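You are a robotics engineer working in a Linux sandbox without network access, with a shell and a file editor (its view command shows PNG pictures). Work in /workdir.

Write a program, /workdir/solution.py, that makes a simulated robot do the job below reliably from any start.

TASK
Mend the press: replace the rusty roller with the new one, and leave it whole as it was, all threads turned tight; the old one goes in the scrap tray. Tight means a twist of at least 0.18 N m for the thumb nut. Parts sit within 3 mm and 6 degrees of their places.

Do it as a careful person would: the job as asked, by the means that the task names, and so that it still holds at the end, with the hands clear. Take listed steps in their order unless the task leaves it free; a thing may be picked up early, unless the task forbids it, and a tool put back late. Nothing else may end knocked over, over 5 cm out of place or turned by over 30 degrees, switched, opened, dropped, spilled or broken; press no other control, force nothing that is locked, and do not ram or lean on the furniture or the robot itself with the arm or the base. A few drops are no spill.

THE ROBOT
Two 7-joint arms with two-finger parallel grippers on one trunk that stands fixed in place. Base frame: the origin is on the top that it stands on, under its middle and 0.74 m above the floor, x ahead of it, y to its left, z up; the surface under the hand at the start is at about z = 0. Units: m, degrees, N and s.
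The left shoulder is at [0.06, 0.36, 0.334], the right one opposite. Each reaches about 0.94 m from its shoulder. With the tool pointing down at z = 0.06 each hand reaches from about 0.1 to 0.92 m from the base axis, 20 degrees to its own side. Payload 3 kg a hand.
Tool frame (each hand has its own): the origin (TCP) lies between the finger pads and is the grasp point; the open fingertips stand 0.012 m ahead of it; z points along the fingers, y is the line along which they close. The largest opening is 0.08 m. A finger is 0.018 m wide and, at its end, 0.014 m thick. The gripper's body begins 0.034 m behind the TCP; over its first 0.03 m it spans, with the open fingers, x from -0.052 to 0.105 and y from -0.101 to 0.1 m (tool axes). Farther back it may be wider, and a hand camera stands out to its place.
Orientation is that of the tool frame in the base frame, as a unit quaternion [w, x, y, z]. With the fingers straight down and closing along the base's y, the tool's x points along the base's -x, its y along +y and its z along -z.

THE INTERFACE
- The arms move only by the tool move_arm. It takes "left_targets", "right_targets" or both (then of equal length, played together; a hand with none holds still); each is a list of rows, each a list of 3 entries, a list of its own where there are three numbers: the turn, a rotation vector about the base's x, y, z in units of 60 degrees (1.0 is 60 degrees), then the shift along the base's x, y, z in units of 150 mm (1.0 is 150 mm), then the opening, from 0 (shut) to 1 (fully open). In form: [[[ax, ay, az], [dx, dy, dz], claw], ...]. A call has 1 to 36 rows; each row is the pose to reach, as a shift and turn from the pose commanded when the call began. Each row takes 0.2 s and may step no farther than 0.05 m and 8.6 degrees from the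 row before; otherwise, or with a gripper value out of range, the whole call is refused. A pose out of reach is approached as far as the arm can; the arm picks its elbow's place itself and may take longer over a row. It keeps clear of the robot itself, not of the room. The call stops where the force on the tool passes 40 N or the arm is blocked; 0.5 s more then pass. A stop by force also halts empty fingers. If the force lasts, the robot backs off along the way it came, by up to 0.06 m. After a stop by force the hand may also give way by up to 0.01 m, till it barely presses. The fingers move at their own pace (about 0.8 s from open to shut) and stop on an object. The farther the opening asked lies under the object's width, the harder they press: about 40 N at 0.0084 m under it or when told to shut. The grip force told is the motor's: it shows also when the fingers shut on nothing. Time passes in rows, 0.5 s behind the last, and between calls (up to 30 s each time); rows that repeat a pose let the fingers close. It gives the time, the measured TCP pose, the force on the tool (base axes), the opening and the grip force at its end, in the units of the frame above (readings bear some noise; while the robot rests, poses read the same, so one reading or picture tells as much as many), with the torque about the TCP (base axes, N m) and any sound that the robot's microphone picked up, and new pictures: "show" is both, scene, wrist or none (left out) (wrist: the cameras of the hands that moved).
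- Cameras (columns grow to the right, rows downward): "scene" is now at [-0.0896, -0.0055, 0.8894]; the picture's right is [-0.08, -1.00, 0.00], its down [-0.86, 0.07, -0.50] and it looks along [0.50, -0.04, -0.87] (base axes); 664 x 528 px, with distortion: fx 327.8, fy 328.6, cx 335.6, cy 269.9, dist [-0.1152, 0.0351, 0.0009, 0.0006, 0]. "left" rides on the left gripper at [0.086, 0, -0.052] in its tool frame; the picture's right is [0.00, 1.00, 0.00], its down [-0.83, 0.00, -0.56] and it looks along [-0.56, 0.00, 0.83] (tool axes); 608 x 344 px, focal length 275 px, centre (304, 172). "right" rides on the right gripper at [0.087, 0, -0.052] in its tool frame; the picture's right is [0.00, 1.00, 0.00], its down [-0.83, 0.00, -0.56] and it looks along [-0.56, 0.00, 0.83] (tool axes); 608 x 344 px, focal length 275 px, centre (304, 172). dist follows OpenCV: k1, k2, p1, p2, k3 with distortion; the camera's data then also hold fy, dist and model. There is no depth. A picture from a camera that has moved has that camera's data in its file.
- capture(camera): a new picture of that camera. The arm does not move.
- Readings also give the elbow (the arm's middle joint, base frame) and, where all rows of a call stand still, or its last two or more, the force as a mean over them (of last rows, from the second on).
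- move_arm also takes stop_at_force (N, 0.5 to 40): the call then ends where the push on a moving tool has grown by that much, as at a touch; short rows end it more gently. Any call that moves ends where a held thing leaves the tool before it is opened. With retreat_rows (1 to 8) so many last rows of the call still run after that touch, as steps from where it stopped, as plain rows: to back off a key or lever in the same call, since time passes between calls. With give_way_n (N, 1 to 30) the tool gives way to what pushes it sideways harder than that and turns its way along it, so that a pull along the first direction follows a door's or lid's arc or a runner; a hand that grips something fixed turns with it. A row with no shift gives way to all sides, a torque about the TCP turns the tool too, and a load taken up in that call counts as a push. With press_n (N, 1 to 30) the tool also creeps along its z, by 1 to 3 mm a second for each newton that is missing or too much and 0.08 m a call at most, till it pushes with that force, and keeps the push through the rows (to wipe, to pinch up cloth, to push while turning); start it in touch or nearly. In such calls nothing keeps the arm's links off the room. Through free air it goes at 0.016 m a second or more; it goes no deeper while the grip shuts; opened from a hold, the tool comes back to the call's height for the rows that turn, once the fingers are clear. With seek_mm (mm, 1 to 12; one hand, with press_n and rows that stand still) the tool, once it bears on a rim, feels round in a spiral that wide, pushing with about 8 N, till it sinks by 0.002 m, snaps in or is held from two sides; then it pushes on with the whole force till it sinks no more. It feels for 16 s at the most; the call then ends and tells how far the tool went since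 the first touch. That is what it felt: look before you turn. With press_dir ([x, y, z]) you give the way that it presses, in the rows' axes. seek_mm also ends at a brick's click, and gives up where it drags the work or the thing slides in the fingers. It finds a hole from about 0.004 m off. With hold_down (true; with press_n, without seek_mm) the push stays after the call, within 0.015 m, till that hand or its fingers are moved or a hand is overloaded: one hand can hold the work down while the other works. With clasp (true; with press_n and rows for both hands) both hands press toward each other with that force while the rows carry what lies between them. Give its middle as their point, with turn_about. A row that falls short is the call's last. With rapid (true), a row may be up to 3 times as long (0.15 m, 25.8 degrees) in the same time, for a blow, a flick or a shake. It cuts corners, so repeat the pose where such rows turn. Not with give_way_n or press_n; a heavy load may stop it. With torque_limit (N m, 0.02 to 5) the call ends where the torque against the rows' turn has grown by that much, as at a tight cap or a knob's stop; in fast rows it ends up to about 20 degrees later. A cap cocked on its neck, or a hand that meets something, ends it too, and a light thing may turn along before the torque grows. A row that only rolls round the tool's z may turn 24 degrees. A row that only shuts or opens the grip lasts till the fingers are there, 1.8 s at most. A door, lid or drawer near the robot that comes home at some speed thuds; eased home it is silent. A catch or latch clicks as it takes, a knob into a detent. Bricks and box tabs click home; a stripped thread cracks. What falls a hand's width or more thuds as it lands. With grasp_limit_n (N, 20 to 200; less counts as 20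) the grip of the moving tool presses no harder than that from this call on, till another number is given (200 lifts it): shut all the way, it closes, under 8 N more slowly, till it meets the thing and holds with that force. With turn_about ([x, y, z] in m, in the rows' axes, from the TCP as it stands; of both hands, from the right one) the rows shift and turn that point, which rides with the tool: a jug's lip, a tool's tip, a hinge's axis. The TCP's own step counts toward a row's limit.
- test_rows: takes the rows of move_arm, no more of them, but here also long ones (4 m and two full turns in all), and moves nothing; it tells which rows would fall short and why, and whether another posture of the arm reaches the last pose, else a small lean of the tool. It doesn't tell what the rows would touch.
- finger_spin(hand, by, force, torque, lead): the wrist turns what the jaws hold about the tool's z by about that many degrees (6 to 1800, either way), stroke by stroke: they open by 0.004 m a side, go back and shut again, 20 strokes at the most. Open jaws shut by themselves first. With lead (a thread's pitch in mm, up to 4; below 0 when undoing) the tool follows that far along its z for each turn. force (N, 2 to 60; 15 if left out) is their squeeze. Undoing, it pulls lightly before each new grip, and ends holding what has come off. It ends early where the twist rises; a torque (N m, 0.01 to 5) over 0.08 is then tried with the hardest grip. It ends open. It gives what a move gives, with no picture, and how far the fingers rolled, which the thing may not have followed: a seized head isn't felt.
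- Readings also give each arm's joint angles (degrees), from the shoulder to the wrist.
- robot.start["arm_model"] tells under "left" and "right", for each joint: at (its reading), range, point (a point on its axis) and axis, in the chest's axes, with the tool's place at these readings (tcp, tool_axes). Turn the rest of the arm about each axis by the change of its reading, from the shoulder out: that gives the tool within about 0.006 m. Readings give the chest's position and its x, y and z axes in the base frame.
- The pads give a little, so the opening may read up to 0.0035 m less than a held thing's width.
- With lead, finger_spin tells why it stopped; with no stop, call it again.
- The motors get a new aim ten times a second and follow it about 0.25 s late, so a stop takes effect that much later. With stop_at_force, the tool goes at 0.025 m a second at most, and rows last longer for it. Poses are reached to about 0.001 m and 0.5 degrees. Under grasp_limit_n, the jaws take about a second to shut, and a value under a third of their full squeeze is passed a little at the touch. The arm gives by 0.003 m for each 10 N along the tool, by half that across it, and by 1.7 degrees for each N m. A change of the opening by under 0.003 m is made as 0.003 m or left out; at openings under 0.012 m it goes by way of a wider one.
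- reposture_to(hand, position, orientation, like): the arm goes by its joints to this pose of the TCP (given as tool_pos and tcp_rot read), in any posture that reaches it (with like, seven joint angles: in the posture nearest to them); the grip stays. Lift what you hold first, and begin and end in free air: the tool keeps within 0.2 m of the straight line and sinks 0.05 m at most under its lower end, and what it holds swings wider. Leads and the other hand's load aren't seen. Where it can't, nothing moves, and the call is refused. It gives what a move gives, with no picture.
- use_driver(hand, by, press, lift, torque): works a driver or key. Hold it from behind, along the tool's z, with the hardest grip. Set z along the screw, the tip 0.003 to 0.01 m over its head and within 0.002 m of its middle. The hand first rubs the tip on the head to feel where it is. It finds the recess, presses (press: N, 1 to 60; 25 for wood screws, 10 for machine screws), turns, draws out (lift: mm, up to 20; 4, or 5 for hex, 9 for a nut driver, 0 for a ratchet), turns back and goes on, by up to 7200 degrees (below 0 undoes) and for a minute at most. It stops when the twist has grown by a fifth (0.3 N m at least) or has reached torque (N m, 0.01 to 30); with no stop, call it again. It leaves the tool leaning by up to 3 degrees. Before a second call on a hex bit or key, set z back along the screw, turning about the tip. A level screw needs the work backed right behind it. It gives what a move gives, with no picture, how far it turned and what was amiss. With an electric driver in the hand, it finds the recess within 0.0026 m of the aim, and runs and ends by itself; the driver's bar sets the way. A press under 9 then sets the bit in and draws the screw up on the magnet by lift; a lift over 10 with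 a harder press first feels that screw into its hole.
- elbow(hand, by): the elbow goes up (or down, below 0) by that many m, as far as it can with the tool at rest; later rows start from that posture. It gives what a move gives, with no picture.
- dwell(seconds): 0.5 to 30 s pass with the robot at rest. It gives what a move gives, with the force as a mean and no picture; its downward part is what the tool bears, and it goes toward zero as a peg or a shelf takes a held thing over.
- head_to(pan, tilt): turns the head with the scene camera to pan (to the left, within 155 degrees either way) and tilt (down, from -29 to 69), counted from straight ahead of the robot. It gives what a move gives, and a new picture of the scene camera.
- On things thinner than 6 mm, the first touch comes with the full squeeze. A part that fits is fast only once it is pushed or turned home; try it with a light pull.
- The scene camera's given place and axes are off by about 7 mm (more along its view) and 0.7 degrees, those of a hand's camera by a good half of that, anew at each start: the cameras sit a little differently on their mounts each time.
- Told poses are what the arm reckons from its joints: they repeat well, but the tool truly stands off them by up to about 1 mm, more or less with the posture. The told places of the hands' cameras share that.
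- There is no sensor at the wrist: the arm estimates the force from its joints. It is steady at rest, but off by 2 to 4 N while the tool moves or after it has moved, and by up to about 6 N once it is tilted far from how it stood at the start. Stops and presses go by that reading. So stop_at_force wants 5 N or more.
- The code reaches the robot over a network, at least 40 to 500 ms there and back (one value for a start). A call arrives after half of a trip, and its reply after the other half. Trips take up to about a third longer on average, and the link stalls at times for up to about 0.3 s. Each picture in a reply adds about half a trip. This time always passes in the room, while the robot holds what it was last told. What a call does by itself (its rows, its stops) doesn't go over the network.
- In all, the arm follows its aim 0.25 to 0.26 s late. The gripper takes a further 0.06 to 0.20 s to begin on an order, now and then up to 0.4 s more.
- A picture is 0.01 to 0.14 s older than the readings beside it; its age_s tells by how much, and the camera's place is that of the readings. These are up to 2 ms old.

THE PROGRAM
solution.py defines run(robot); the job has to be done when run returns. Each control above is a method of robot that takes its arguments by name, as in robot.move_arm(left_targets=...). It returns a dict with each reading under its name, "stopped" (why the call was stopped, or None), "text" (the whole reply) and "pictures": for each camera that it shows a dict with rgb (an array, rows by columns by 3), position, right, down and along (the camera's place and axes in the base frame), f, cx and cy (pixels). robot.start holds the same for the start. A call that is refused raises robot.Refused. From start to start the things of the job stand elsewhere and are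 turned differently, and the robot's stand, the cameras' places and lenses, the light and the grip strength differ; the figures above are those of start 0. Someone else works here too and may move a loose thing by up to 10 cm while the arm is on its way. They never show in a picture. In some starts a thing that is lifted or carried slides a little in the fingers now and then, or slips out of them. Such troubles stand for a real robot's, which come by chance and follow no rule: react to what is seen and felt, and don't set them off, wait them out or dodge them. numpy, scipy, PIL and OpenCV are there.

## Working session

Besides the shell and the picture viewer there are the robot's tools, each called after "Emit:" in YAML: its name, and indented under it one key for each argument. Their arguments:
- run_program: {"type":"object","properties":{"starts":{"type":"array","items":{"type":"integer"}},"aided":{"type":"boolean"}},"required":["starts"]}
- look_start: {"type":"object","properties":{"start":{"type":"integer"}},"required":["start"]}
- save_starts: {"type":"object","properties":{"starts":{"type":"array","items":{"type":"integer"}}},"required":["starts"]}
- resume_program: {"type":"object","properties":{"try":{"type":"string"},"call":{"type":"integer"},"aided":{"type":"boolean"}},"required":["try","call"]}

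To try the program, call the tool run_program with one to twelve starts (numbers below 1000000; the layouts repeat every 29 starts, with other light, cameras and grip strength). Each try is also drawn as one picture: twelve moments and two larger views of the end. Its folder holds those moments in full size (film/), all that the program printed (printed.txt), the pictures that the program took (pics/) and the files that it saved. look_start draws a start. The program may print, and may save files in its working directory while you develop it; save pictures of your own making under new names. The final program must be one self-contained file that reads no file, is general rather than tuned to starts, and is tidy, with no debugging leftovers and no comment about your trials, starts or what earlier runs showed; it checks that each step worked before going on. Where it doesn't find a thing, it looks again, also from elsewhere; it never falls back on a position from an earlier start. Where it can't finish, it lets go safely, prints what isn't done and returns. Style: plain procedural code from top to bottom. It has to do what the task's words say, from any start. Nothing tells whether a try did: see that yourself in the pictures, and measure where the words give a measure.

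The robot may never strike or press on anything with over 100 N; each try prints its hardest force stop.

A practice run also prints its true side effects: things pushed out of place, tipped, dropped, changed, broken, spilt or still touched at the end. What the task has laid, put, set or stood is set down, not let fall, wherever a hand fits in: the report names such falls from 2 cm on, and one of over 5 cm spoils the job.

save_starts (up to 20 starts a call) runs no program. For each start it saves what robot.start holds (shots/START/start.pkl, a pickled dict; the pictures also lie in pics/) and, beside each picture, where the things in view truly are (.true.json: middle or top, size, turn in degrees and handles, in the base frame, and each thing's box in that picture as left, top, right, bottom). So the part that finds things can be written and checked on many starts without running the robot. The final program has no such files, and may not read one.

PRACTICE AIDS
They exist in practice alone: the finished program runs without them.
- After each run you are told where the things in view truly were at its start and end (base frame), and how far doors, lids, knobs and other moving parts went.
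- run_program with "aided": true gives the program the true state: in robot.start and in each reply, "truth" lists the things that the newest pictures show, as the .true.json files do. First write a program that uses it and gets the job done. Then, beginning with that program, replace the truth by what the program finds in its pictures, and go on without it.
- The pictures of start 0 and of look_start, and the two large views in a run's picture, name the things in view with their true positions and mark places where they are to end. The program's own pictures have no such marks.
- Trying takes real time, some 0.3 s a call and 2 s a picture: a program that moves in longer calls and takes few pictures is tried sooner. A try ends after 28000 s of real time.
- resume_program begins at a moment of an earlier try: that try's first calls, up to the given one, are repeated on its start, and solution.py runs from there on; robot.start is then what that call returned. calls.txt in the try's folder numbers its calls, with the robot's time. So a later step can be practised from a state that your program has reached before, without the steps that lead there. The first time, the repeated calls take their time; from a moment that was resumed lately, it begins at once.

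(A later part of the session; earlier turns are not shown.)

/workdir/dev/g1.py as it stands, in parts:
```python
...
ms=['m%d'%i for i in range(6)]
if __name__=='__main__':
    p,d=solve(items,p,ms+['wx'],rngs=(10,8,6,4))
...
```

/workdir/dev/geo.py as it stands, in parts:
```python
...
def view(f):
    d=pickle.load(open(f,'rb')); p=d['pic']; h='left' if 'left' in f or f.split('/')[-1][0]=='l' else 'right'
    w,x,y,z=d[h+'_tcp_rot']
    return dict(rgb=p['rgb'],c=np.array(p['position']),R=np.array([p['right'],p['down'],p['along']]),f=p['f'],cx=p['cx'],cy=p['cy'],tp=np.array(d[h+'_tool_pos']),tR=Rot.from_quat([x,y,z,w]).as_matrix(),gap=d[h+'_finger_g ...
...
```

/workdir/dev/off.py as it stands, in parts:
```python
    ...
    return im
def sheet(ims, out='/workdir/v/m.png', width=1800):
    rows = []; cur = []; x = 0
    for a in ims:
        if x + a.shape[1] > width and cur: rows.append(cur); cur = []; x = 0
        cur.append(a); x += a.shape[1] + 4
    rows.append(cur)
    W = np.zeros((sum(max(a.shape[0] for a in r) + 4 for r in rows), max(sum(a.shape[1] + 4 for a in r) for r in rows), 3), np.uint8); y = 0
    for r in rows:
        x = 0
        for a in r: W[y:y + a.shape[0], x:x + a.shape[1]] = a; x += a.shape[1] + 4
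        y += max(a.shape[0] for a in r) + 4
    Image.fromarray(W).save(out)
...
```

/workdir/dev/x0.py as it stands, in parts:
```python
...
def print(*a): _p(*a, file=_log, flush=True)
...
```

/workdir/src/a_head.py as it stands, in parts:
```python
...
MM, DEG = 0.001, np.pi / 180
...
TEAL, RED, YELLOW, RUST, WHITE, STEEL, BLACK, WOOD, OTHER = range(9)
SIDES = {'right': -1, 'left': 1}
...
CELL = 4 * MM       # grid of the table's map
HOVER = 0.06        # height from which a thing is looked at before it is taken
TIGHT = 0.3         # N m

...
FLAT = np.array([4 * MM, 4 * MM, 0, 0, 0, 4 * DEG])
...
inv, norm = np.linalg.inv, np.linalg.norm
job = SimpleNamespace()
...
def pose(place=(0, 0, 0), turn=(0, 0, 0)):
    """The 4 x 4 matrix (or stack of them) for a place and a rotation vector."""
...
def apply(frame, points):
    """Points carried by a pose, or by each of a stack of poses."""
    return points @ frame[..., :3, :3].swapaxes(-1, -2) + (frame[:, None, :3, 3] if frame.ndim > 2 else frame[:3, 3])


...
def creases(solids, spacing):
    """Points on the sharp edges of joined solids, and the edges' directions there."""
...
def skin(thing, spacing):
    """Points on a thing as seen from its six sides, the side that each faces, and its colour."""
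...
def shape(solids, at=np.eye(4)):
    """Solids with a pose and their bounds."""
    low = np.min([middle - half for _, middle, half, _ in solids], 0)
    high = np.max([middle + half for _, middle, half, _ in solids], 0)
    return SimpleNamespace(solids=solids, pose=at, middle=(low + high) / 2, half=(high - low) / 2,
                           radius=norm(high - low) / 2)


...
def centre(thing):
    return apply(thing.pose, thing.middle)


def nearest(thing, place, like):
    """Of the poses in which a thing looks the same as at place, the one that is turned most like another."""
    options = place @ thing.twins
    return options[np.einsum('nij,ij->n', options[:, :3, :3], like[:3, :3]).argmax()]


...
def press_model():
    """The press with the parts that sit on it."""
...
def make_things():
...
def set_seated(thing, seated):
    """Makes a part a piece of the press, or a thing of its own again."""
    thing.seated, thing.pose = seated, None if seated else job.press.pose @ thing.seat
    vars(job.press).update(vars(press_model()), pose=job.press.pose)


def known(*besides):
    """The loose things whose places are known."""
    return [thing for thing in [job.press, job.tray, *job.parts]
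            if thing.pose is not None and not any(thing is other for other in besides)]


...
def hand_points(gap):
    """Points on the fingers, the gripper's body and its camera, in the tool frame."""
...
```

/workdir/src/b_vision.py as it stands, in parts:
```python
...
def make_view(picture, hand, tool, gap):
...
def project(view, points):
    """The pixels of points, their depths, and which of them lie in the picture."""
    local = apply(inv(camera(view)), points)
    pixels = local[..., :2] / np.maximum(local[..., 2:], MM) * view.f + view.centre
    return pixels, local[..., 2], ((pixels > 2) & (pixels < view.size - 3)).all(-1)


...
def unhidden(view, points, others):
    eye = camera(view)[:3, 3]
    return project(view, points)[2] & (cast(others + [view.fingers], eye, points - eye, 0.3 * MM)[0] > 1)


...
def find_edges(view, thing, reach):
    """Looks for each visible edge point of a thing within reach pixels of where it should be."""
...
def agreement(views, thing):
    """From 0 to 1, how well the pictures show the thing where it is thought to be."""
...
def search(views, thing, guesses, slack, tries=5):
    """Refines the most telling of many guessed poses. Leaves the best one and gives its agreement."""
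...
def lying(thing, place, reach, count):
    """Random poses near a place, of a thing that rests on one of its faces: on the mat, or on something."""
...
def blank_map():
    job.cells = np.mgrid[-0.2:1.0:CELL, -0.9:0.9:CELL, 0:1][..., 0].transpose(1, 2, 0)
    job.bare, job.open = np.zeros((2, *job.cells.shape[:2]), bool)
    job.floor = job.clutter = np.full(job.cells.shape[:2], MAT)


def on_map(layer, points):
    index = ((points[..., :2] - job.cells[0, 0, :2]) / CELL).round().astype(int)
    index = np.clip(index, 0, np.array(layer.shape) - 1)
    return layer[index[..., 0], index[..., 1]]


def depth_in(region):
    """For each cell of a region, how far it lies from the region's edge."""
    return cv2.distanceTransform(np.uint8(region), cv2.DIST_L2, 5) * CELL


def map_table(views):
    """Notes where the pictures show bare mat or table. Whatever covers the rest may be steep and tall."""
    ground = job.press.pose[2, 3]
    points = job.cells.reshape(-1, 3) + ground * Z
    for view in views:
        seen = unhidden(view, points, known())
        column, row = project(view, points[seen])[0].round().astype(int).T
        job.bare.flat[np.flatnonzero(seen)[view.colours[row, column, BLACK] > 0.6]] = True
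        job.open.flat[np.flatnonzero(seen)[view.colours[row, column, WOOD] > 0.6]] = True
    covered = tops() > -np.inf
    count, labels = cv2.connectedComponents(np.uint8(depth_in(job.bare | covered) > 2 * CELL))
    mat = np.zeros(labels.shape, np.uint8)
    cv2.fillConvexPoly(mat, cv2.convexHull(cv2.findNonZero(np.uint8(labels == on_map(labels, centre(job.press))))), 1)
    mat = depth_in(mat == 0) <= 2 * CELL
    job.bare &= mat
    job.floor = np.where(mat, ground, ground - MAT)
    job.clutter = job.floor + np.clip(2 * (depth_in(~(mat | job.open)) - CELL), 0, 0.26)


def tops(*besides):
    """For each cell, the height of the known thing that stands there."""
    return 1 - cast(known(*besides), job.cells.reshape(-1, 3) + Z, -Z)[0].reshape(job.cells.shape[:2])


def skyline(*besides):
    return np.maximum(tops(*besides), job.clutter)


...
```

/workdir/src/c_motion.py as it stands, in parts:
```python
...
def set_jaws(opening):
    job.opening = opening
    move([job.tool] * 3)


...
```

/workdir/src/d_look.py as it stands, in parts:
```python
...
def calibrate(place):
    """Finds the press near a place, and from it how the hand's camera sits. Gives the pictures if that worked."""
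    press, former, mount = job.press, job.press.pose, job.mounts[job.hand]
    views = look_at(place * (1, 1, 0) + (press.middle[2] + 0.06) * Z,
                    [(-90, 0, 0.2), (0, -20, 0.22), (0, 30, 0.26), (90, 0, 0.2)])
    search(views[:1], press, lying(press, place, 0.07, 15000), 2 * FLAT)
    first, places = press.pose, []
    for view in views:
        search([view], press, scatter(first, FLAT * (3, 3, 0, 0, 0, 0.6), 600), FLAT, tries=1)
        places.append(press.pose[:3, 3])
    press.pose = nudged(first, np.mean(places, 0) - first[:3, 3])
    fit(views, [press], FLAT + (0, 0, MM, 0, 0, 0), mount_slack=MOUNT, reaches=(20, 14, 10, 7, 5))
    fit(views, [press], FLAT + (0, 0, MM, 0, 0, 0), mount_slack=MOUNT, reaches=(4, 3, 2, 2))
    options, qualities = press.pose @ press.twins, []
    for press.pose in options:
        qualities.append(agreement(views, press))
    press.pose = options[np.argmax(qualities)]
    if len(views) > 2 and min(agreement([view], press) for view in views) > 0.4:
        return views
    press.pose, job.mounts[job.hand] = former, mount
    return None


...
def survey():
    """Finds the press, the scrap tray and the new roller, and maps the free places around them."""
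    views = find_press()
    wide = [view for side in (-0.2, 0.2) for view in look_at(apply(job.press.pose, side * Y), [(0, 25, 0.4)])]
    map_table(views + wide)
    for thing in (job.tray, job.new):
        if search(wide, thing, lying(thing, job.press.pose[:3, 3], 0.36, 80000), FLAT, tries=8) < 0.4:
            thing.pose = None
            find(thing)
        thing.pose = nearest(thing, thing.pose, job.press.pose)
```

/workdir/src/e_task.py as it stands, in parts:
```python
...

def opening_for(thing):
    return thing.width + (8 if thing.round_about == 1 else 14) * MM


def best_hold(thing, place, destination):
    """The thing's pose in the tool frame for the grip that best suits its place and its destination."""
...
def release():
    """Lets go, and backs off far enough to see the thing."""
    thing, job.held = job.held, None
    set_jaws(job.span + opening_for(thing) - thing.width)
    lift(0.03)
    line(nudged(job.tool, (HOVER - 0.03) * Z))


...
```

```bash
            travel(nudged(bed @ inv(job.hold), (HOVER + 0.02) * Z))
            if still_there(job.tray, look()):
                break
        else:
            raise Setback('the scrap tray does not stand still')
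        set_down(nearest(thing, job.tray.pose @ pose(0.02 * Z), bed))
        still_there(thing, look())
    if not in_tray(thing):
        raise Setback(f'the {thing.name} is not in the scrap tray')


def put_on(thing):
    take(thing, job.press.pose @ thing.seat)
    insert(thing)
    if thing.entry:
        tighten(thing)
    else:
        release()
    view, thing.pose = look(), job.press.pose @ thing.seat
    quality = settle([view], thing, FREE / 3)
    if quality < 0.3 or apart(thing, job.press.pose @ thing.seat, thing.pose) > 5 * MM:
        thing.lost = True
        raise Setback(f'the {thing.name} is not seen in its seat')
    set_seated(thing, True)
    still_there(job.press, view)


def insist(step, thing):
    """Does a step. After a setback, it puts down what it holds, looks at the press again and begins anew."""
    for attempt in range(6):
        try:
            if attempt:
                if job.held:
                    park()
                if thing.lost:
                    find(thing)
                still_there(job.press, look_at(centre(job.press), [(0, 0, 0.25)])[0])
            return step(thing)
        except Setback as setback:
            print(f'Trying again: {setback}.')
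    raise GiveUp(f'the {thing.name} cannot be dealt with')


def let_go():
    """Sets down what the hand holds, in a free place if there is one, and takes the hand away."""
    try:
        if job.held:
            park()
    except (Setback, GiveUp):
        if job.held:
            touch(-job.tool[2, 3] * Z)
            release()
    rest()


def set_up(robot):
    job.robot, job.reply, job.held, job.random = robot, robot.start, None, np.random.default_rng(0)
    job.mounts = {hand: np.eye(4) for hand in SIDES}
    job.shoulders = {hand: np.array([0.06, 0.36 * side]) for hand, side in SIDES.items()}
    make_things()
    blank_map()


def steps():
    out = [(take_off, thing, f'take off the {thing.name}') for thing in [job.cover, *job.nuts, job.plate, *job.blocks]]
    out.append((scrap, job.old, 'put the rusty roller in the scrap tray'))
    return out + [(put_on, thing, f'put on the {thing.name}')
                  for thing in [job.new, *job.blocks[::-1], job.plate, *job.nuts[::-1], job.cover]]


def run(robot):
    set_up(robot)
    left = steps()
    try:
        for hand in ('left', 'right'):
            take_hand(hand)
            rest()
        survey()
        while left:
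            insist(*left[0][:2])
            left.pop(0)
        print('The press is mended.')
    except (Setback, GiveUp) as reason:
        print(f'Stopping: {reason}. Not done: {"; ".join(words for _, _, words in left)}.')
    try:
        let_go()
    except Setback as reason:
        print(f'The hand could not be taken clear: {reason}.')
EOF
cat > dev/trace.py <<'EOF'


# ================================================================ DEV ONLY
import pickle as _pickle, time as _time, traceback as _tb, os as _os
_log = open('log.txt', 'w'); _states = open('states.pkl', 'wb'); _D = SimpleNamespace(depth=0, n=0, truth=None, looks=0, t0=_time.time(), step=-1)
def L(*a): print(f"{job.reply['time']:7.1f} #{_D.n:<4d}" + '  ' * _D.depth, *a, file=_log, flush=True)
def fmt(T):
    if T is None: return 'None'
    return '[%.1f %.1f %.1f|' % tuple(T[:3, 3] * 1000) + '%.1f %.1f %.1f]' % tuple(Rotation.from_matrix(T[:3, :3]).as_euler('ZYX', degrees=True))
def fhold(): return fmt(job.hold @ pose(turn=Z * job.held.jaws) @ pose(turn=np.pi * Y))
_N = {'cover': 'top cover', 'plate': 'top plate', 'nut': 'thumb nut', 'block': 'bearing block', 'tray': 'scrap tray', 'press': 'die press frame'}
def err(t):
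    if not _D.truth or t.pose is None: return ''
    name = _N.get(t.name.split()[-1], t.name); mine = apply(t.pose, Z * .072) if t is job.press else centre(t)
    c = [x for x in _D.truth if x['name'] == name and 'centre' in x]
    if not c: return 'T?'
    x = min(c, key=lambda x: norm(x['centre'] - mine))
    return 'err(%.1f %.1f %.1f) yaw%.0f tilt%.0f' % (*((mine - x['centre']) * 1000), x['yaw'], x.get('tilt', 0))
class _Robot:
    def __init__(s, r): s.r, s.Refused, s.start = r, r.Refused, r.start
    def __getattr__(s, name):
        def f(**kw):
            _D.n += 1
            if name == 'move_arm' and _FAULT and job.held and _FAULT(kw): L('*** injected')
            out = getattr(s.r, name)(**kw)
            if name == 'capture':
                _D.truth = out.get('truth'); _D.looks += 1
                _pickle.dump(dict(n=_D.n, hand=job.hand, tool=measured(), gap=reading('finger_gap'), mounts=dict(job.mounts), truth=_D.truth, held=job.held and job.held.name,
                                  hold=getattr(job, 'hold', None), things={t.name: (t.pose, t.seated) for t in [job.press, job.tray, *job.parts]}), _states); _states.flush()
            elif name == 'test_rows':
                if 'short' in out['text']: L('test:', out['text'][:200])
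            elif name == 'finger_spin': L('spin', kw['by'], out['stopped'], out[job.hand + '_tool_pos'], out[job.hand + '_joint angles'], [l for l in out['text'].split('\n') if 'rolled' in l])
            elif 'short' in out['text'] or (out['stopped'] and 'as much as' not in out['stopped']):
                L('!!', name, out['stopped'], [l[:200] for l in out['text'].split('\n') if 'short' in l], out[job.hand + '_joint angles'])
            if 'heard' in out.get('text', '') or 'sound' in out.get('text', ''): L('SOUND', [l for l in out['text'].split('\n') if 'heard' in l or 'sound' in l])
            return out
        return f
def _wrap(name, after=None, head=False):
    f = globals()[name]
    def g(*a, **k):
        if head: L(name, *[x.name if hasattr(x, 'solids') else getattr(x, '__name__', '') for x in a])
        _D.depth += head
        try: r = f(*a, **k)
        except (Setback, GiveUp) as e:
            if not hasattr(e, 'told'): L('XX', type(e).__name__, e); e.told = 1
            raise
        finally: _D.depth -= head
        if after: after(r, *a, **k)
        return r
    globals()[name] = g
_q = []
_wrap('settle', lambda r, *a: _q.append(r))
def _qs(n=4):
    s = ' '.join('%.2f' % x for x in _q[:n]); _q.clear(); return s
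_wrap('look', lambda r: _q.clear())
_wrap('calibrate', lambda r, p: L('->', bool(r), job.hand, fmt(job.press.pose), err(job.press), 'mount', fmt(job.mounts[job.hand]), r and ['%.2f' % agreement([v], job.press) for v in r]), True)
_wrap('still_there', lambda r, t, v: L('there', t.name, r, fmt(t.pose), err(t), _qs()))
_wrap('check_hold', lambda r, v, **k: L('hold', fmt(job.hold), err(job.held), _qs()))
_wrap('find', lambda r, t: L('->', fmt(t.pose), err(t)), True)
_wrap('sink', lambda r, t, l: L('sink %.1f' % (r * 1000), fmt(t.pose), reading('wrist_force')))
_wrap('parking', lambda r, t: L('parking', fmt(r)))
_wrap('set_jaws', lambda r, o: L('jaws', reading('finger_gap'), fmt(measured()), reading('wrist_force'), reading('joint angles')))
_wrap('survey', lambda r: L('tray', fmt(job.tray.pose), err(job.tray), 'new', fmt(job.new.pose), err(job.new)), True)
_search = search
def search(views, thing, guesses, slack, tries=5):
    r = _search(views, thing, guesses, slack, tries)
    if tries > 5: L('search', thing.name, len(views), '%.2f' % r, fmt(thing.pose), err(thing))
    return r
_set_seated = set_seated
def set_seated(t, s):
    if s: L('seated', t.name, fmt(inv(job.press.pose @ t.seat) @ t.pose), err(t), _qs())
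    _set_seated(t, s)
_insist = insist
def insist(step, thing):
    _D.step += 1
    _pickle.dump((_D.n, _D.step, {k: v for k, v in vars(job).items() if k not in ('robot', 'reply')}), open('ck%02d.pkl' % _D.step, 'wb'))
    L('=====', _D.step, step.__name__, thing.name, 'real %.0f' % (_time.time() - _D.t0))
    if _D.step >= _STOP: raise GiveUp('dev stop')
    _insist(step, thing)
_run = run
def run(robot):
    global set_up, survey, steps, rest
    robot = _Robot(robot)
    if _RESUME:
        _D.n, k, state = _pickle.load(open(_RESUME, 'rb')); _D.step = k - 1
        def set_up(robot): vars(job).update(state); job.robot, job.reply = robot, robot.start
        _steps, _rest, _take = steps, rest, take_hand
        def steps(): return _steps()[k:]
        def rest(): pass
        def survey():
            globals()['rest'] = _rest; vars(job).update(state)
    try: _run(robot)
    except Exception: print(_tb.format_exc())
    L('END real %.0f looks %d' % (_time.time() - _D.t0, _D.looks))
EOF
cat > dev/build.py <<'EOF'
"""build.py [final] [stop=N] [resume=runs/x/ckNN.pkl] [fault=file]"""
import sys, glob, pickle
o = dict(a.split('=') if '=' in a else (a, 1) for a in sys.argv[1:])
s = ''.join(open(f).read() for f in sorted(glob.glob('/workdir/src/*.py')))
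if 'final' not in o:
    s += open('/workdir/dev/trace.py').read()
    r = o.get('resume') and '/workdir/' + o['resume']
    s += '_STOP = %s; _RESUME = %r; _FAULT = None\n' % (o.get('stop', 99), r)
    if r: print('resume at call', pickle.load(open(r, 'rb'))[0])
    if 'fault' in o: s += open('/workdir/dev/' + o['fault']).read()
open('/workdir/solution.py', 'w').write(s); compile(s, 'solution.py', 'exec'); print(len(s.split('\n')), 'lines')
EOF
python3 dev/build.py stop=1; python3 -m pyflakes solution.py 2>&1 | head; python3 -c "
import pickle; d=pickle.load(open('shots/0/start.pkl','rb')); m=d['arm_model']['right']; print(type(m), m.keys() if isinstance(m,dict) else m); print(str(m)[:500]); print(d.keys())"
```

```text
1325 lines
python3.13: No module named pyflakes
<class 'dict'> dict_keys(['at', 'range', 'point', 'axis', 'slides', 'tcp', 'tool_axes'])
{'at': [1.78, -1.72, -0.13, 112.45, -0.1, 69.25, 1.67], 'range': [[-164.0, 164.0], [-99.0, 99.0], [-164.0, 164.0], [6.0, 174.0], [-164.0, 164.0], [-33.0, 179.0], [-209.0, 119.0]], 'point': [[0.06, -0.36, 0.0], [0.06, -0.36, 0.0], [0.0505, -0.3603, 0.3159], [0.133, -0.3579, 0.3184], [0.5211, -0.3467, 0.2596], [0.5211, -0.3467, 0.2596], [0.6092, -0.3442, 0.1526]], 'axis': [[0.0, 0.0, 1.0], [-0.0311, 0.9995, 0.0], [-0.0299, -0.0009, 0.9996], [-0.0289, 0.9996, 0.0001], [0.9349, 0.0271, -0.354], [-0.
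dict_keys(['stopped', 'text', 'time', 'left_tool_pos', 'left_tcp_rot', 'left_wrist_force', 'left_wrist_torque', 'left_finger_gap', 'left_finger_force', 'left_joint angles', 'left_elbow', 'right_tool_pos', 'right_tcp_rot', 'right_wrist_force', 'right_wrist_torque', 'right_finger_gap', 'right_finger_force', 'right_joint angles', 'right_elbow', 'chest position', 'chest axes', 'head pan, tilt', 'pictures', 'arm_model'])
```

```bash
cd /workdir; python3 - <<'EOF'
e = open('src/e_task.py').read()
e = e.replace("""{hand: np.array([0.06, 0.36 * side]) for hand, side in SIDES.items()}""", """{hand: np.add(robot.start['chest position'], robot.start['arm_model'][hand]['point'][0])
                     for hand in SIDES}""")
open('src/e_task.py', 'w').write(e)
EOF
python3 dev/build.py stop=1; python3 - <<'EOF'
import time
exec(open('/workdir/src/a_head.py').read()); exec(open('/workdir/src/b_vision.py').read())
t=time.time(); make_things(); blank_map(); print(time.time()-t, job.cells.shape, len(job.press.creases[0]), len(job.press.skin[0]), hand_points(0.04).shape)
job.press.pose=pose((.355,0,.009)); t=time.time(); set_seated(job.cover,False); print(time.time()-t); t=time.time(); print(skyline().max(), time.time()-t)
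EOF
```

```text
1326 lines
0.03451895713806152 (300, 450, 3) 997 260 (506, 3)
0.014383554458618164
0.18099999999918104 0.02855229377746582
```

Emit:
run_program:
  starts: [1]
  aided: true

```text
start 1: the program ran to its end; ended at 89 s after 50 calls; force stops 0; side effects: none; picture: runs/015_start1/film.png
truly, at the start (base frame, m): new roller middle [0.255, -0.29, 0.025], turned -90.0 degrees; top cover middle [0.305, -0.05, 0.156], turned -90.0 degrees; press scrap top [0.39, 0.18, 0.013], turned -90.0 degrees; leaflet middle [0.568, 0.22, 0.133], turned -90.0 degrees; scrap tray middle [0.39, 0.18, 0.023], turned -90.0 degrees; press crank middle [0.305, -0.062, 0.062], turned to -0.0 degrees (shut 0.0, open 360.0); die press frame middle [0.305, -0.05, 0.081], turned -90.0 degrees; project board middle [0.305, -0.05, 0.008], turned -90.0 degrees
truly, at the end (base frame, m): new roller middle [0.255, -0.29, 0.025], turned -90.0 degrees; top plate middle [0.305, -0.05, 0.145], turned -90.0 degrees; top cover middle [0.224, 0.133, 0.034], turned -90.0 degrees; thumb nut middle [0.325, 0.01, 0.147], turned -90.0 degrees; thumb nut middle [0.285, -0.11, 0.147], turned -90.0 degrees; press scrap top [0.39, 0.18, 0.013], turned -90.0 degrees; woodblock middle [0.275, -0.55, 0.012], turned -85.0 degrees; paint middle [0.27, -0.655, 0.025], turned -90.0 degrees; tray middle [0.43, -0.6, 0.013], turned -90.0 degrees; door lever middle [0.722, 0.761, 0.281], turned to -0.0 degrees (shut 0.0, open 40.0)
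truly, parts that move: press crank turns from 0 (shut) to 360 (open) degrees: -0 at the start, -0 to -0 on the way, -0 at the end; door lever turns from 0 (shut) to 40 (open) degrees: -0 at the start, -0 to -0 on the way, -0 at the end
Stopping: dev stop. Not done: take off the right thumb nut; take off the left thumb nut; take off the top plate; take off the right bearing block; take off the left bearing block; put the rusty roller in the scrap tray; put on the new roller; put on the left bearing block; put on the right bearing block; put on the top plate; put on the left thumb nut; put on the right thumb nut; put on the cover.
```

```bash
cd /workdir; cut -c1-260 runs/015_start1/log.txt; cat > dev/view.py <<'EOF'
"""offline: load(run, call) gives the view and restores the state at that picture"""
import pickle, glob, json, sys
for f in sorted(glob.glob('/workdir/src/*.py')): exec(open(f).read())
from PIL import Image
job.random = np.random.default_rng(0); make_things(); blank_map()
def states(run):
    f = open('/workdir/runs/%s/states.pkl' % run, 'rb'); out = {}
    while True:
        try: s = pickle.load(f)
        except EOFError: return out
        out[s['n']] = s
def by(name): return [t for t in [job.press, job.tray, *job.parts] if name in t.name][0]
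def load(run, n):
    s = states(run)[n]; f = '/workdir/runs/%s/pics/%03d_%s' % (run, n, s['hand'])
    p = json.load(open(f + '.json')); p['rgb'] = np.array(Image.open(f + '.png').convert('RGB'))
    job.mounts, job.hand, job.hold = s['mounts'], s['hand'], s['hold']; job.held = s['held'] and by(s['held'])
    for t in [job.press, job.tray, *job.parts]: t.pose, t.seated = s['things'][t.name]
    vars(job.press).update(vars(press_model()), pose=job.press.pose)
    v = make_view(p, s['hand'], s['tool'], s['gap']); v.rgb, v.truth, v.tool, v.n = p['rgb'], s['truth'], s['tool'], n
    return v
def checkpoint(run, k):
    vars(job).update(pickle.load(open('/workdir/runs/%s/ck%02d.pkl' % (run, k), 'rb'))[2])
def fmt(T): return '[%.1f %.1f %.1f|' % tuple(T[:3, 3] * 1000) + '%.1f %.1f %.1f]' % tuple(Rotation.from_matrix(T[:3, :3]).as_euler('ZYX', degrees=True))
def draw(v, things=None, sc=1, crop=False):
    im = cv2.resize(v.rgb, None, fx=sc, fy=sc, interpolation=cv2.INTER_CUBIC); P = []
    for t in known() if things is None else things:
        e = find_edges(v, t, 3)
        if e is None: continue
        P.append(e.pixels)
        for u, w, o in zip(e.pixels, e.weight, e.offset):
            c = tuple(((u + .5) * sc - .5).round().astype(int)); cv2.circle(im, c, int(sc > 1), (0, 255, 0) if w > .3 and abs(o) < 1 else (255, 0, 255), -1)
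    if crop and P:
        uv = np.vstack(P); a = np.maximum(uv.min(0) - 15, 0).astype(int); b = (uv.max(0) + 15).astype(int)
        im = np.ascontiguousarray(im[a[1] * sc:b[1] * sc, a[0] * sc:b[0] * sc])
    cv2.putText(im, str(v.n), (3, 14), 0, .5, (255, 255, 0)); return im
def sheet(ims, out='/workdir/v/m.png', width=1850):
    rows = []; cur = []; x = 0
    for a in ims:
        if x + a.shape[1] > width and cur: rows.append(cur); cur = []; x = 0
        cur.append(a); x += a.shape[1] + 4
    rows.append(cur)
    W = np.zeros((sum(max(a.shape[0] for a in r) + 4 for r in rows), max(sum(a.shape[1] + 4 for a in r) for r in rows), 3), np.uint8); y = 0
    for r in rows:
        x = 0
        for a in r: W[y:y + a.shape[0], x:x + a.shape[1]] = a; x += a.shape[1] + 4
        y += max(a.shape[0] for a in r) + 4
    Image.fromarray(W).save(out)
def mapimg():
    h = np.clip(skyline() / 0.27 * 255, 0, 255).astype(np.uint8); im = np.dstack([h, h, h]); im[job.bare] = (0, 0, 120); im[job.open & ~job.bare, 1] += 60
    return np.ascontiguousarray(im[::-1, ::-1])
if __name__ == '__main__':
    run = sys.argv[1]; ns = [int(a) for a in sys.argv[2:]] or list(states(run))
    sheet([draw(load(run, n)) for n in ns])
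EOF
cd dev; python3 - <<'EOF'
from view import *
run='015_start1'; ims=[draw(load(run,n)) for n in states(run)]
checkpoint(run,1); ims.append(mapimg()); sheet(ims)
EOF
```

```text
    9.2 #4    survey
   10.4 #5      calibrate 
   34.5 #21     -> True right [305.7 -50.8 10.1|179.6 0.0 0.0] err(0.7 -0.8 1.1) yaw-90 tilt0 mount [4.5 2.3 2.1|0.4 -0.6 0.2] ['0.73', '0.89', '0.97', '0.76']
   47.9 #28     search scrap tray 2 0.91 [391.0 179.0 10.1|-0.4 0.0 0.0] T?
   47.9 #28     search new roller 2 0.44 [470.4 200.9 17.0|179.1 0.0 0.0] err(215.4 490.9 -8.0) yaw-90 tilt11
   47.9 #28   tray [391.0 179.0 10.1|179.6 0.0 0.0] T? new [470.4 200.9 17.0|179.1 0.0 0.0] err(215.4 490.9 -8.0) yaw-90 tilt11
   47.9 #28   ===== 0 take_off cover real 55
   56.5 #32   there press True [305.3 -50.2 10.1|179.8 0.0 0.0] err(0.3 -0.2 1.1) yaw-90 tilt0 0.87 0.86 0.03 0.07
   62.5 #35   jaws 0.0135 [305.2 -49.9 177.8|-90.2 0.0 -179.8] [-0.1, 0.0, 1.2] [39.9, -10.2, 12.4, 156.5, 3.8, 33.5, -40.9]
   64.5 #37   hold [1.2 0.2 45.5|90.3 -0.2 179.9] err(-0.5 -0.8 1.5) yaw-90 tilt0 0.85
   64.5 #38   parking [224.0 132.0 10.1|179.8 0.0 0.0]
   70.9 #42   hold [1.6 -0.3 45.7|90.4 -0.4 -179.9] err(0.2 -1.4 1.4) yaw-90 tilt1 0.79
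   76.5 #45   jaws 0.0275 [224.4 133.4 55.7|-89.7 0.0 179.7] [0.2, -0.7, 2.0] [51.8, 26.5, 17.5, 131.8, -18.2, 24.1, -6.0]
   79.6 #48   there cover True [224.4 132.8 10.1|180.0 0.0 0.0] err(0.4 -0.2 1.1) yaw-90 tilt0 0.92 0.92 0.72 0.92
   79.6 #48   ===== 1 take_off right thumb nut real 95
   88.7 #50   END real 103 looks 10Traceback (most recent call last):
  File "<stdin>", line 2, in <module>
  File "/workdir/dev/view.py", line 15, in load
    p = json.load(open(f + '.json')); p['rgb'] = np.array(Image.open(f + '.png').convert('RGB'))
                  ~~~~^^^^^^^^^^^^^
FileNotFoundError: [Errno 2] No such file or directory: '/workdir/runs/015_start1/pics/009_right.json'
```

View /workdir/v/m.png

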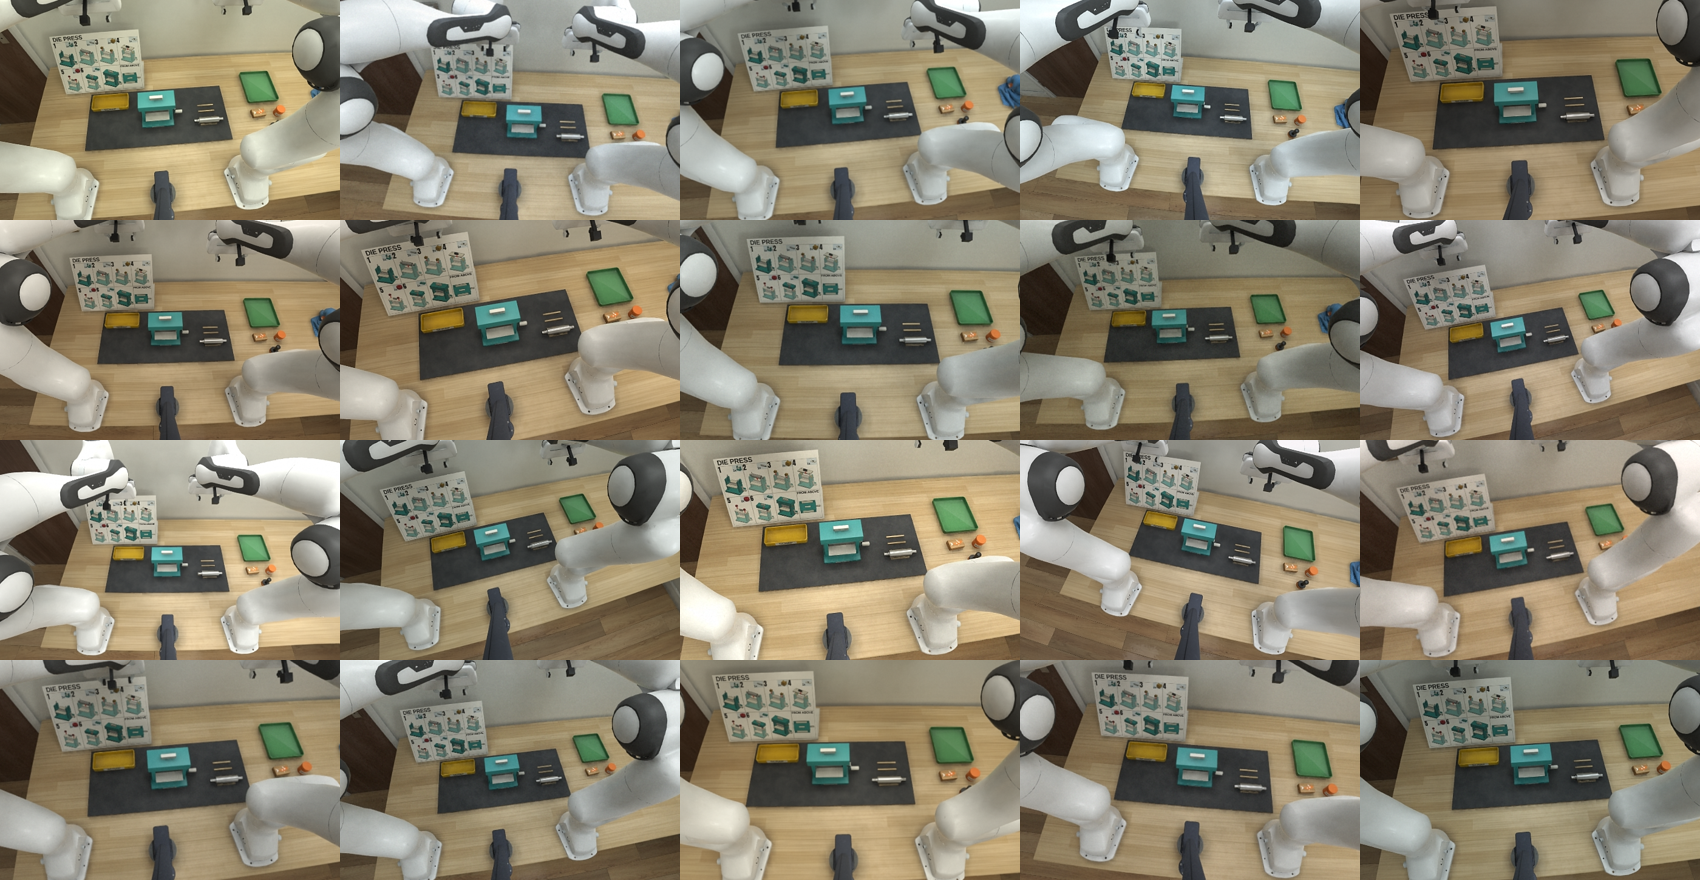

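```bash
cd /workdir; ls runs/015_start1/pics | grep png | tr '\n' ' '; python3 - <<'EOF'
s=open('/workdir/dev/view.py').read()
s=s.replace("""s = states(run)[n]; f = '/workdir/runs/%s/pics/%03d_%s' % (run, n, s['hand'])""","""S = states(run); s = S[n]
    files = sorted((f[:-4] for f in glob.glob('/workdir/runs/%s/pics/*.png' % run) if 'scene' not in f), key=lambda f: int(f.split('/')[-1].split('_')[0]))
    eye = apply(s['tool'], np.array([.0865, 0, -.052])); k = list(S).index(n); files = [f for f in files if not f.split('/')[-1].startswith('000')]
    f = min((f for f in files[max(0, k - 1):k + 4]), key=lambda f: norm(json.load(open(f + '.json'))['position'] - eye) + 1e-3 * abs(files.index(f) - k))""")
open('/workdir/dev/view.py','w').write(s)
EOF
cd dev; python3 - <<'EOF'
from view import *
run='015_start1'; ims=[draw(load(run,n)) for n in states(run)]
checkpoint(run,1); ims.append(mapimg()); sheet(ims)
EOF
```

```text
000_left.png 000_right.png 000_scene.png 006_scene.png 011_right.png 016_right.png 021_right.png 026_right.png 031_right.png 035_right.png 040_right.png 047_right.png 053_right.png 060_right.png 
```

View /workdir/v/m.png

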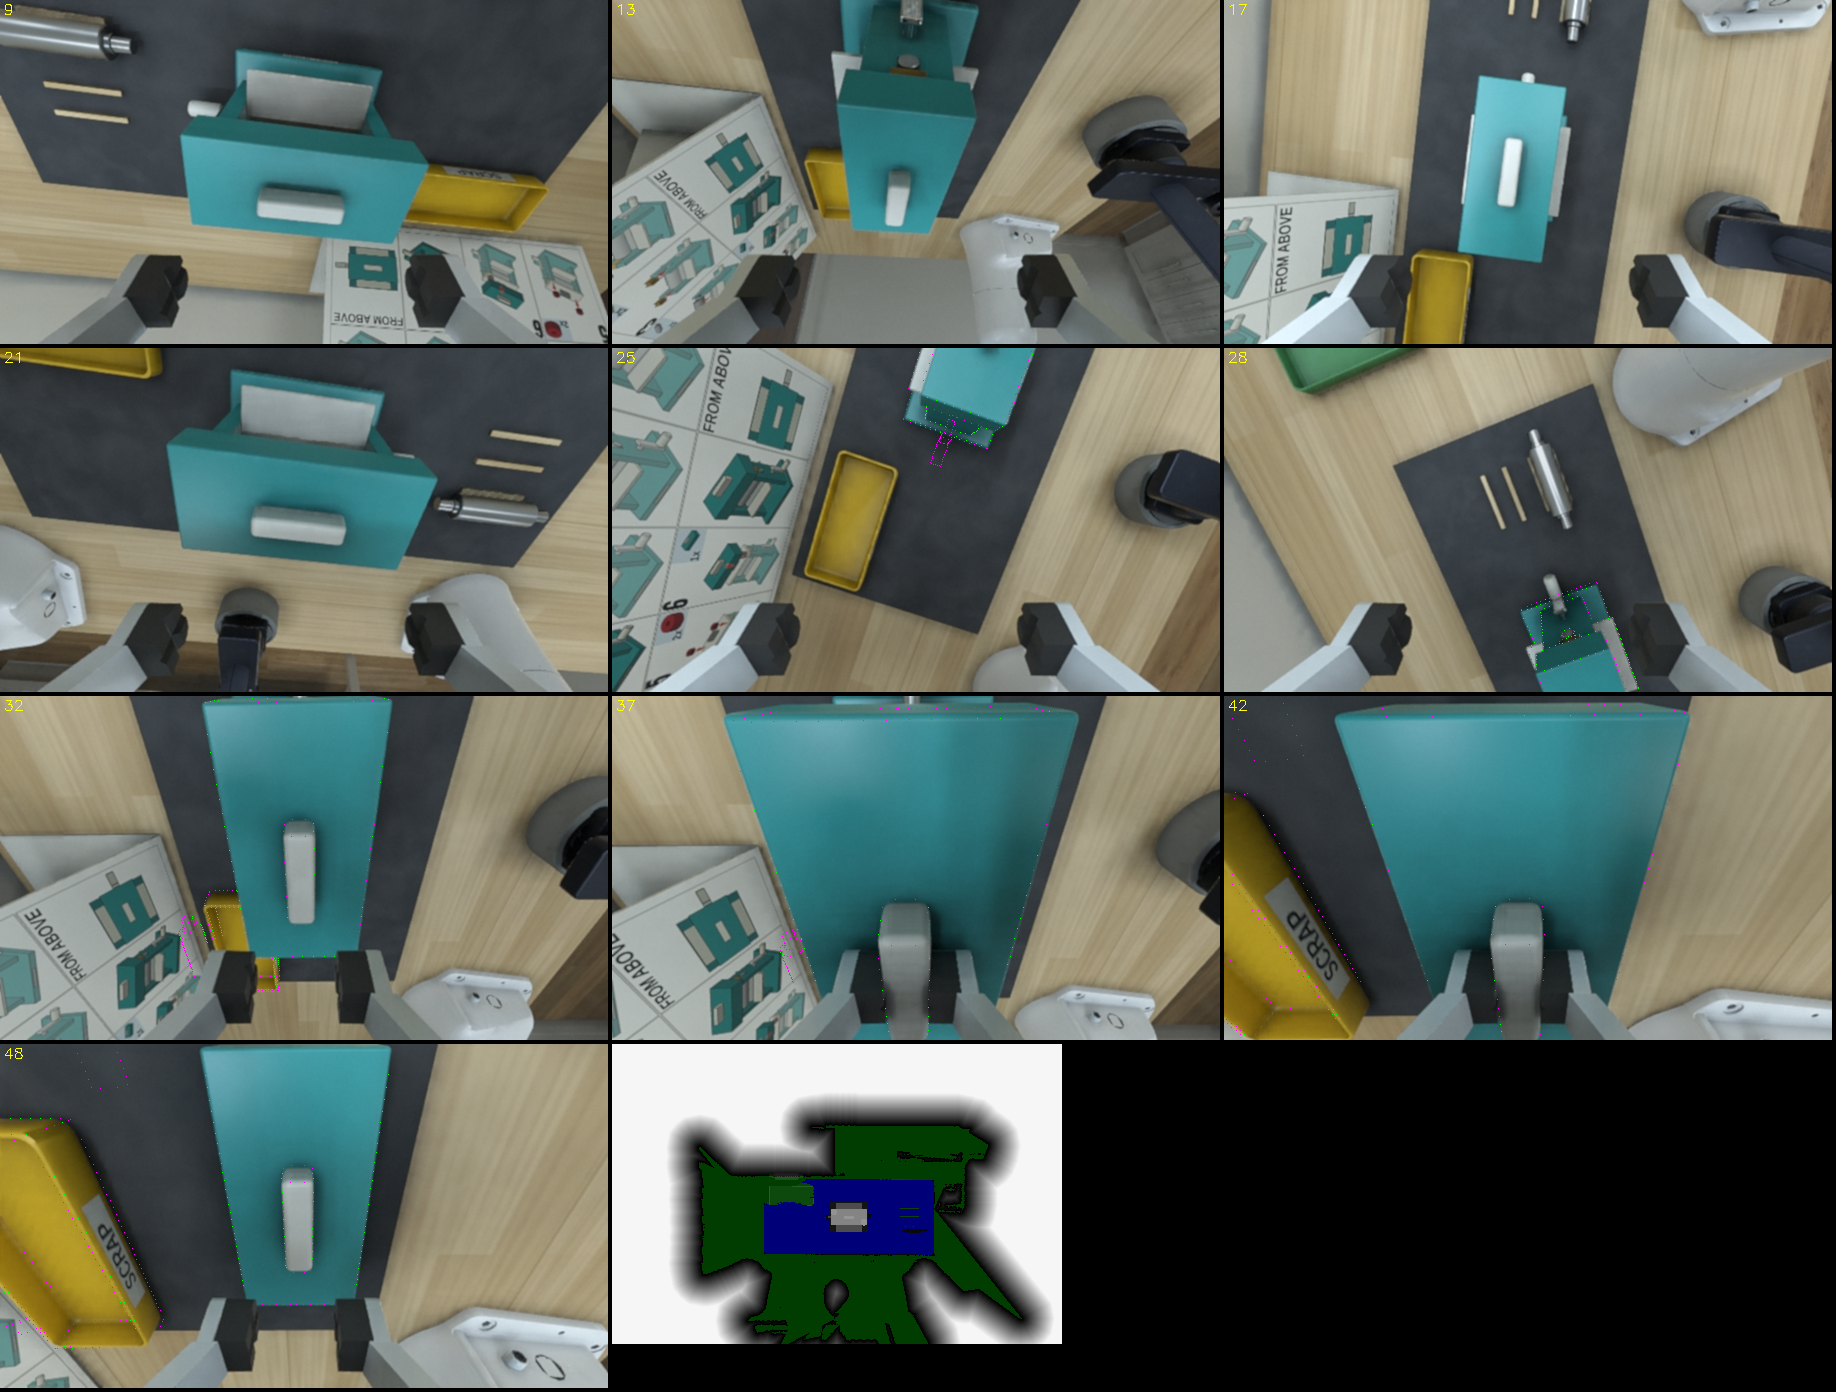

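```bash
cd /workdir; python3 - <<'EOF'
b = open('src/b_vision.py').read()
b = b.replace("""        job.bare.flat[np.flatnonzero(seen)[view.colours[row, column, BLACK] > 0.6]] = True
        job.open.flat[np.flatnonzero(seen)[view.colours[row, column, WOOD] > 0.6]] = True
""", """        job.bare.flat[seen] = view.colours[row, column, BLACK] > 0.7
        job.open.flat[seen] |= view.colours[row, column, WOOD] > 0.6
""").replace("""        seen = unhidden(view, points, known())
        column, row = project(view, points[seen])""", """        seen = np.flatnonzero(unhidden(view, points, known()))
        column, row = project(view, points[seen])""").replace("count, labels = cv2.connected", "_, labels = cv2.connected")
open('src/b_vision.py', 'w').write(b)
d = open('src/d_look.py').read()
d = d.replace("""    options, qualities = press.pose @ press.twins, []
    for press.pose in options:
        qualities.append(agreement(views, press))
    press.pose = options[np.argmax(qualities)]
    if len""", """    if former is not None:
        press.pose = nearest(press, press.pose, former)
    if len""")
d = d.replace("""    map_table(views + wide)
    for thing in (job.tray, job.new):
        if search(wide, thing, lying(thing, job.press.pose[:3, 3], 0.36, 80000), FLAT, tries=8) < 0.4:
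""", """    either_way, qualities = job.press.pose @ job.press.twins, []
    for job.press.pose in either_way:
        qualities.append(agreement(wide, job.press))
    job.press.pose = either_way[np.argmax(qualities)]
    map_table(views + wide)
    for thing in (job.tray, job.new):
        guesses = lying(thing, job.press.pose[:3, 3], 0.36, 100000)
        on_mat = on_map(depth_in(job.floor == job.floor.max()), guesses[:, :3, 3]) > thing.half[0] + 2 * CELL
        if search(wide, thing, guesses[on_mat], FLAT, tries=8) < 0.4:
""")
open('src/d_look.py', 'w').write(d)
EOF
cd dev; python3 - <<'EOF'
from view import *
import time
run='015_start1'; V=[load(run,n) for n in (9,13,17,21,25,28)]
wide=V[4:]
for job.press.pose in job.press.pose @ job.press.twins: print(agreement(wide, job.press), agreement(V[:4], job.press))
map_table(V)
for thing in (job.tray, job.new):
    for i in range(3):
        t=time.time(); guesses = lying(thing, job.press.pose[:3, 3], 0.36, 100000)
        on_mat = on_map(depth_in(job.floor == job.floor.max()), guesses[:, :3, 3]) > thing.half[0] + 2 * CELL
        print(search(wide, thing, guesses[on_mat], FLAT, tries=8), fmt(thing.pose), on_mat.sum(), time.time()-t)
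print([round(agreement([v], job.new),2) for v in V])
sheet([draw(V[5],[job.new],4,True), draw(V[0],[job.new],3,True), draw(V[3],[job.new],3,True), cv2.resize(mapimg(),None,fx=2,fy=2,interpolation=0)])
EOF
```

```text
0.49819949207304753 0.8170717850437998
0.6281579850930439 0.814049395888966
0.5646066668509455 [390.8 145.7 10.1|179.7 0.0 0.0] 22542 1.7067089080810547
0.6650462045928294 [390.9 167.8 10.1|179.7 0.0 0.0] 22361 1.654271125793457
0.6656627579053341 [390.9 167.8 10.1|-0.3 0.0 0.0] 22477 1.6810262203216553
0.7117899074144849 [259.4 -290.6 26.0|-0.3 0.0 0.0] 30276 1.1415627002716064
0.7003922920630017 [259.4 -290.6 26.0|-0.1 0.0 0.0] 29853 1.1354985237121582
0.711495691865657 [259.4 -290.6 26.0|-0.2 0.0 0.0] 30066 1.1109952926635742
[np.float64(0.09), np.float64(0.0), np.float64(0.51), np.float64(0.29), np.float64(0.0), np.float64(0.71)]
```

View /workdir/v/m.png

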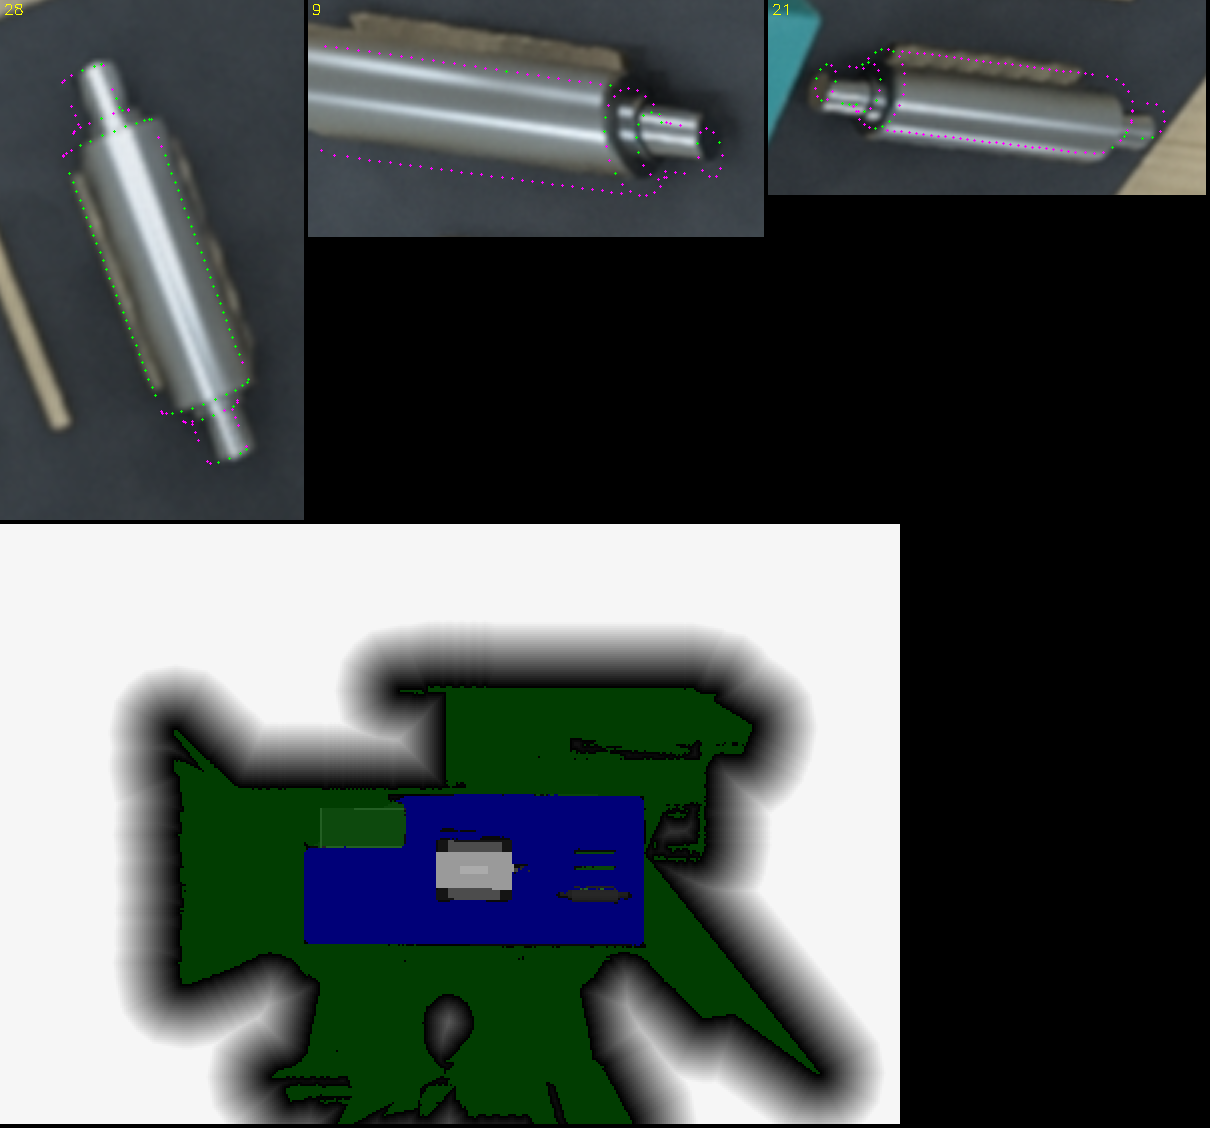

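```bash
cd /workdir; python3 - <<'EOF'
b = open('src/b_vision.py').read()
old = b[b.index("    covered = tops() > -np.inf"):b.index("    job.bare &= mat")]
b = b.replace(old, """    _, labels = cv2.connectedComponents(np.uint8(depth_in(job.bare | (tops() > -np.inf)) > 2 * CELL))
    corners = cv2.boxPoints(cv2.minAreaRect(cv2.findNonZero(np.uint8(labels == on_map(labels, centre(job.press))))))
    mat = depth_in(cv2.fillConvexPoly(np.ones(labels.shape, np.uint8), np.int32(corners.round()), 0)) <= 2 * CELL
""")
open('src/b_vision.py', 'w').write(b)
e = open('src/e_task.py').read()
e = e.replace("""def opening_for(thing):
    return thing.width + (8 if thing.round_about == 1 else 14) * MM


""", "").replace("set_jaws(job.span + opening_for(thing) - thing.width)", "set_jaws(job.span + 9 * MM)").replace("opening_for(thing)", "thing.width + GAPE")
open('src/e_task.py', 'w').write(e)
a = open('src/a_head.py').read()
a = a.replace("TIGHT = 0.3 ", "GAPE = 15 * MM      # by how much the fingers open wider than a thing that they go round\nTIGHT = 0.3 ")
open('src/a_head.py', 'w').write(a)
EOF
python3 dev/build.py
```

```text
1325 lines
```

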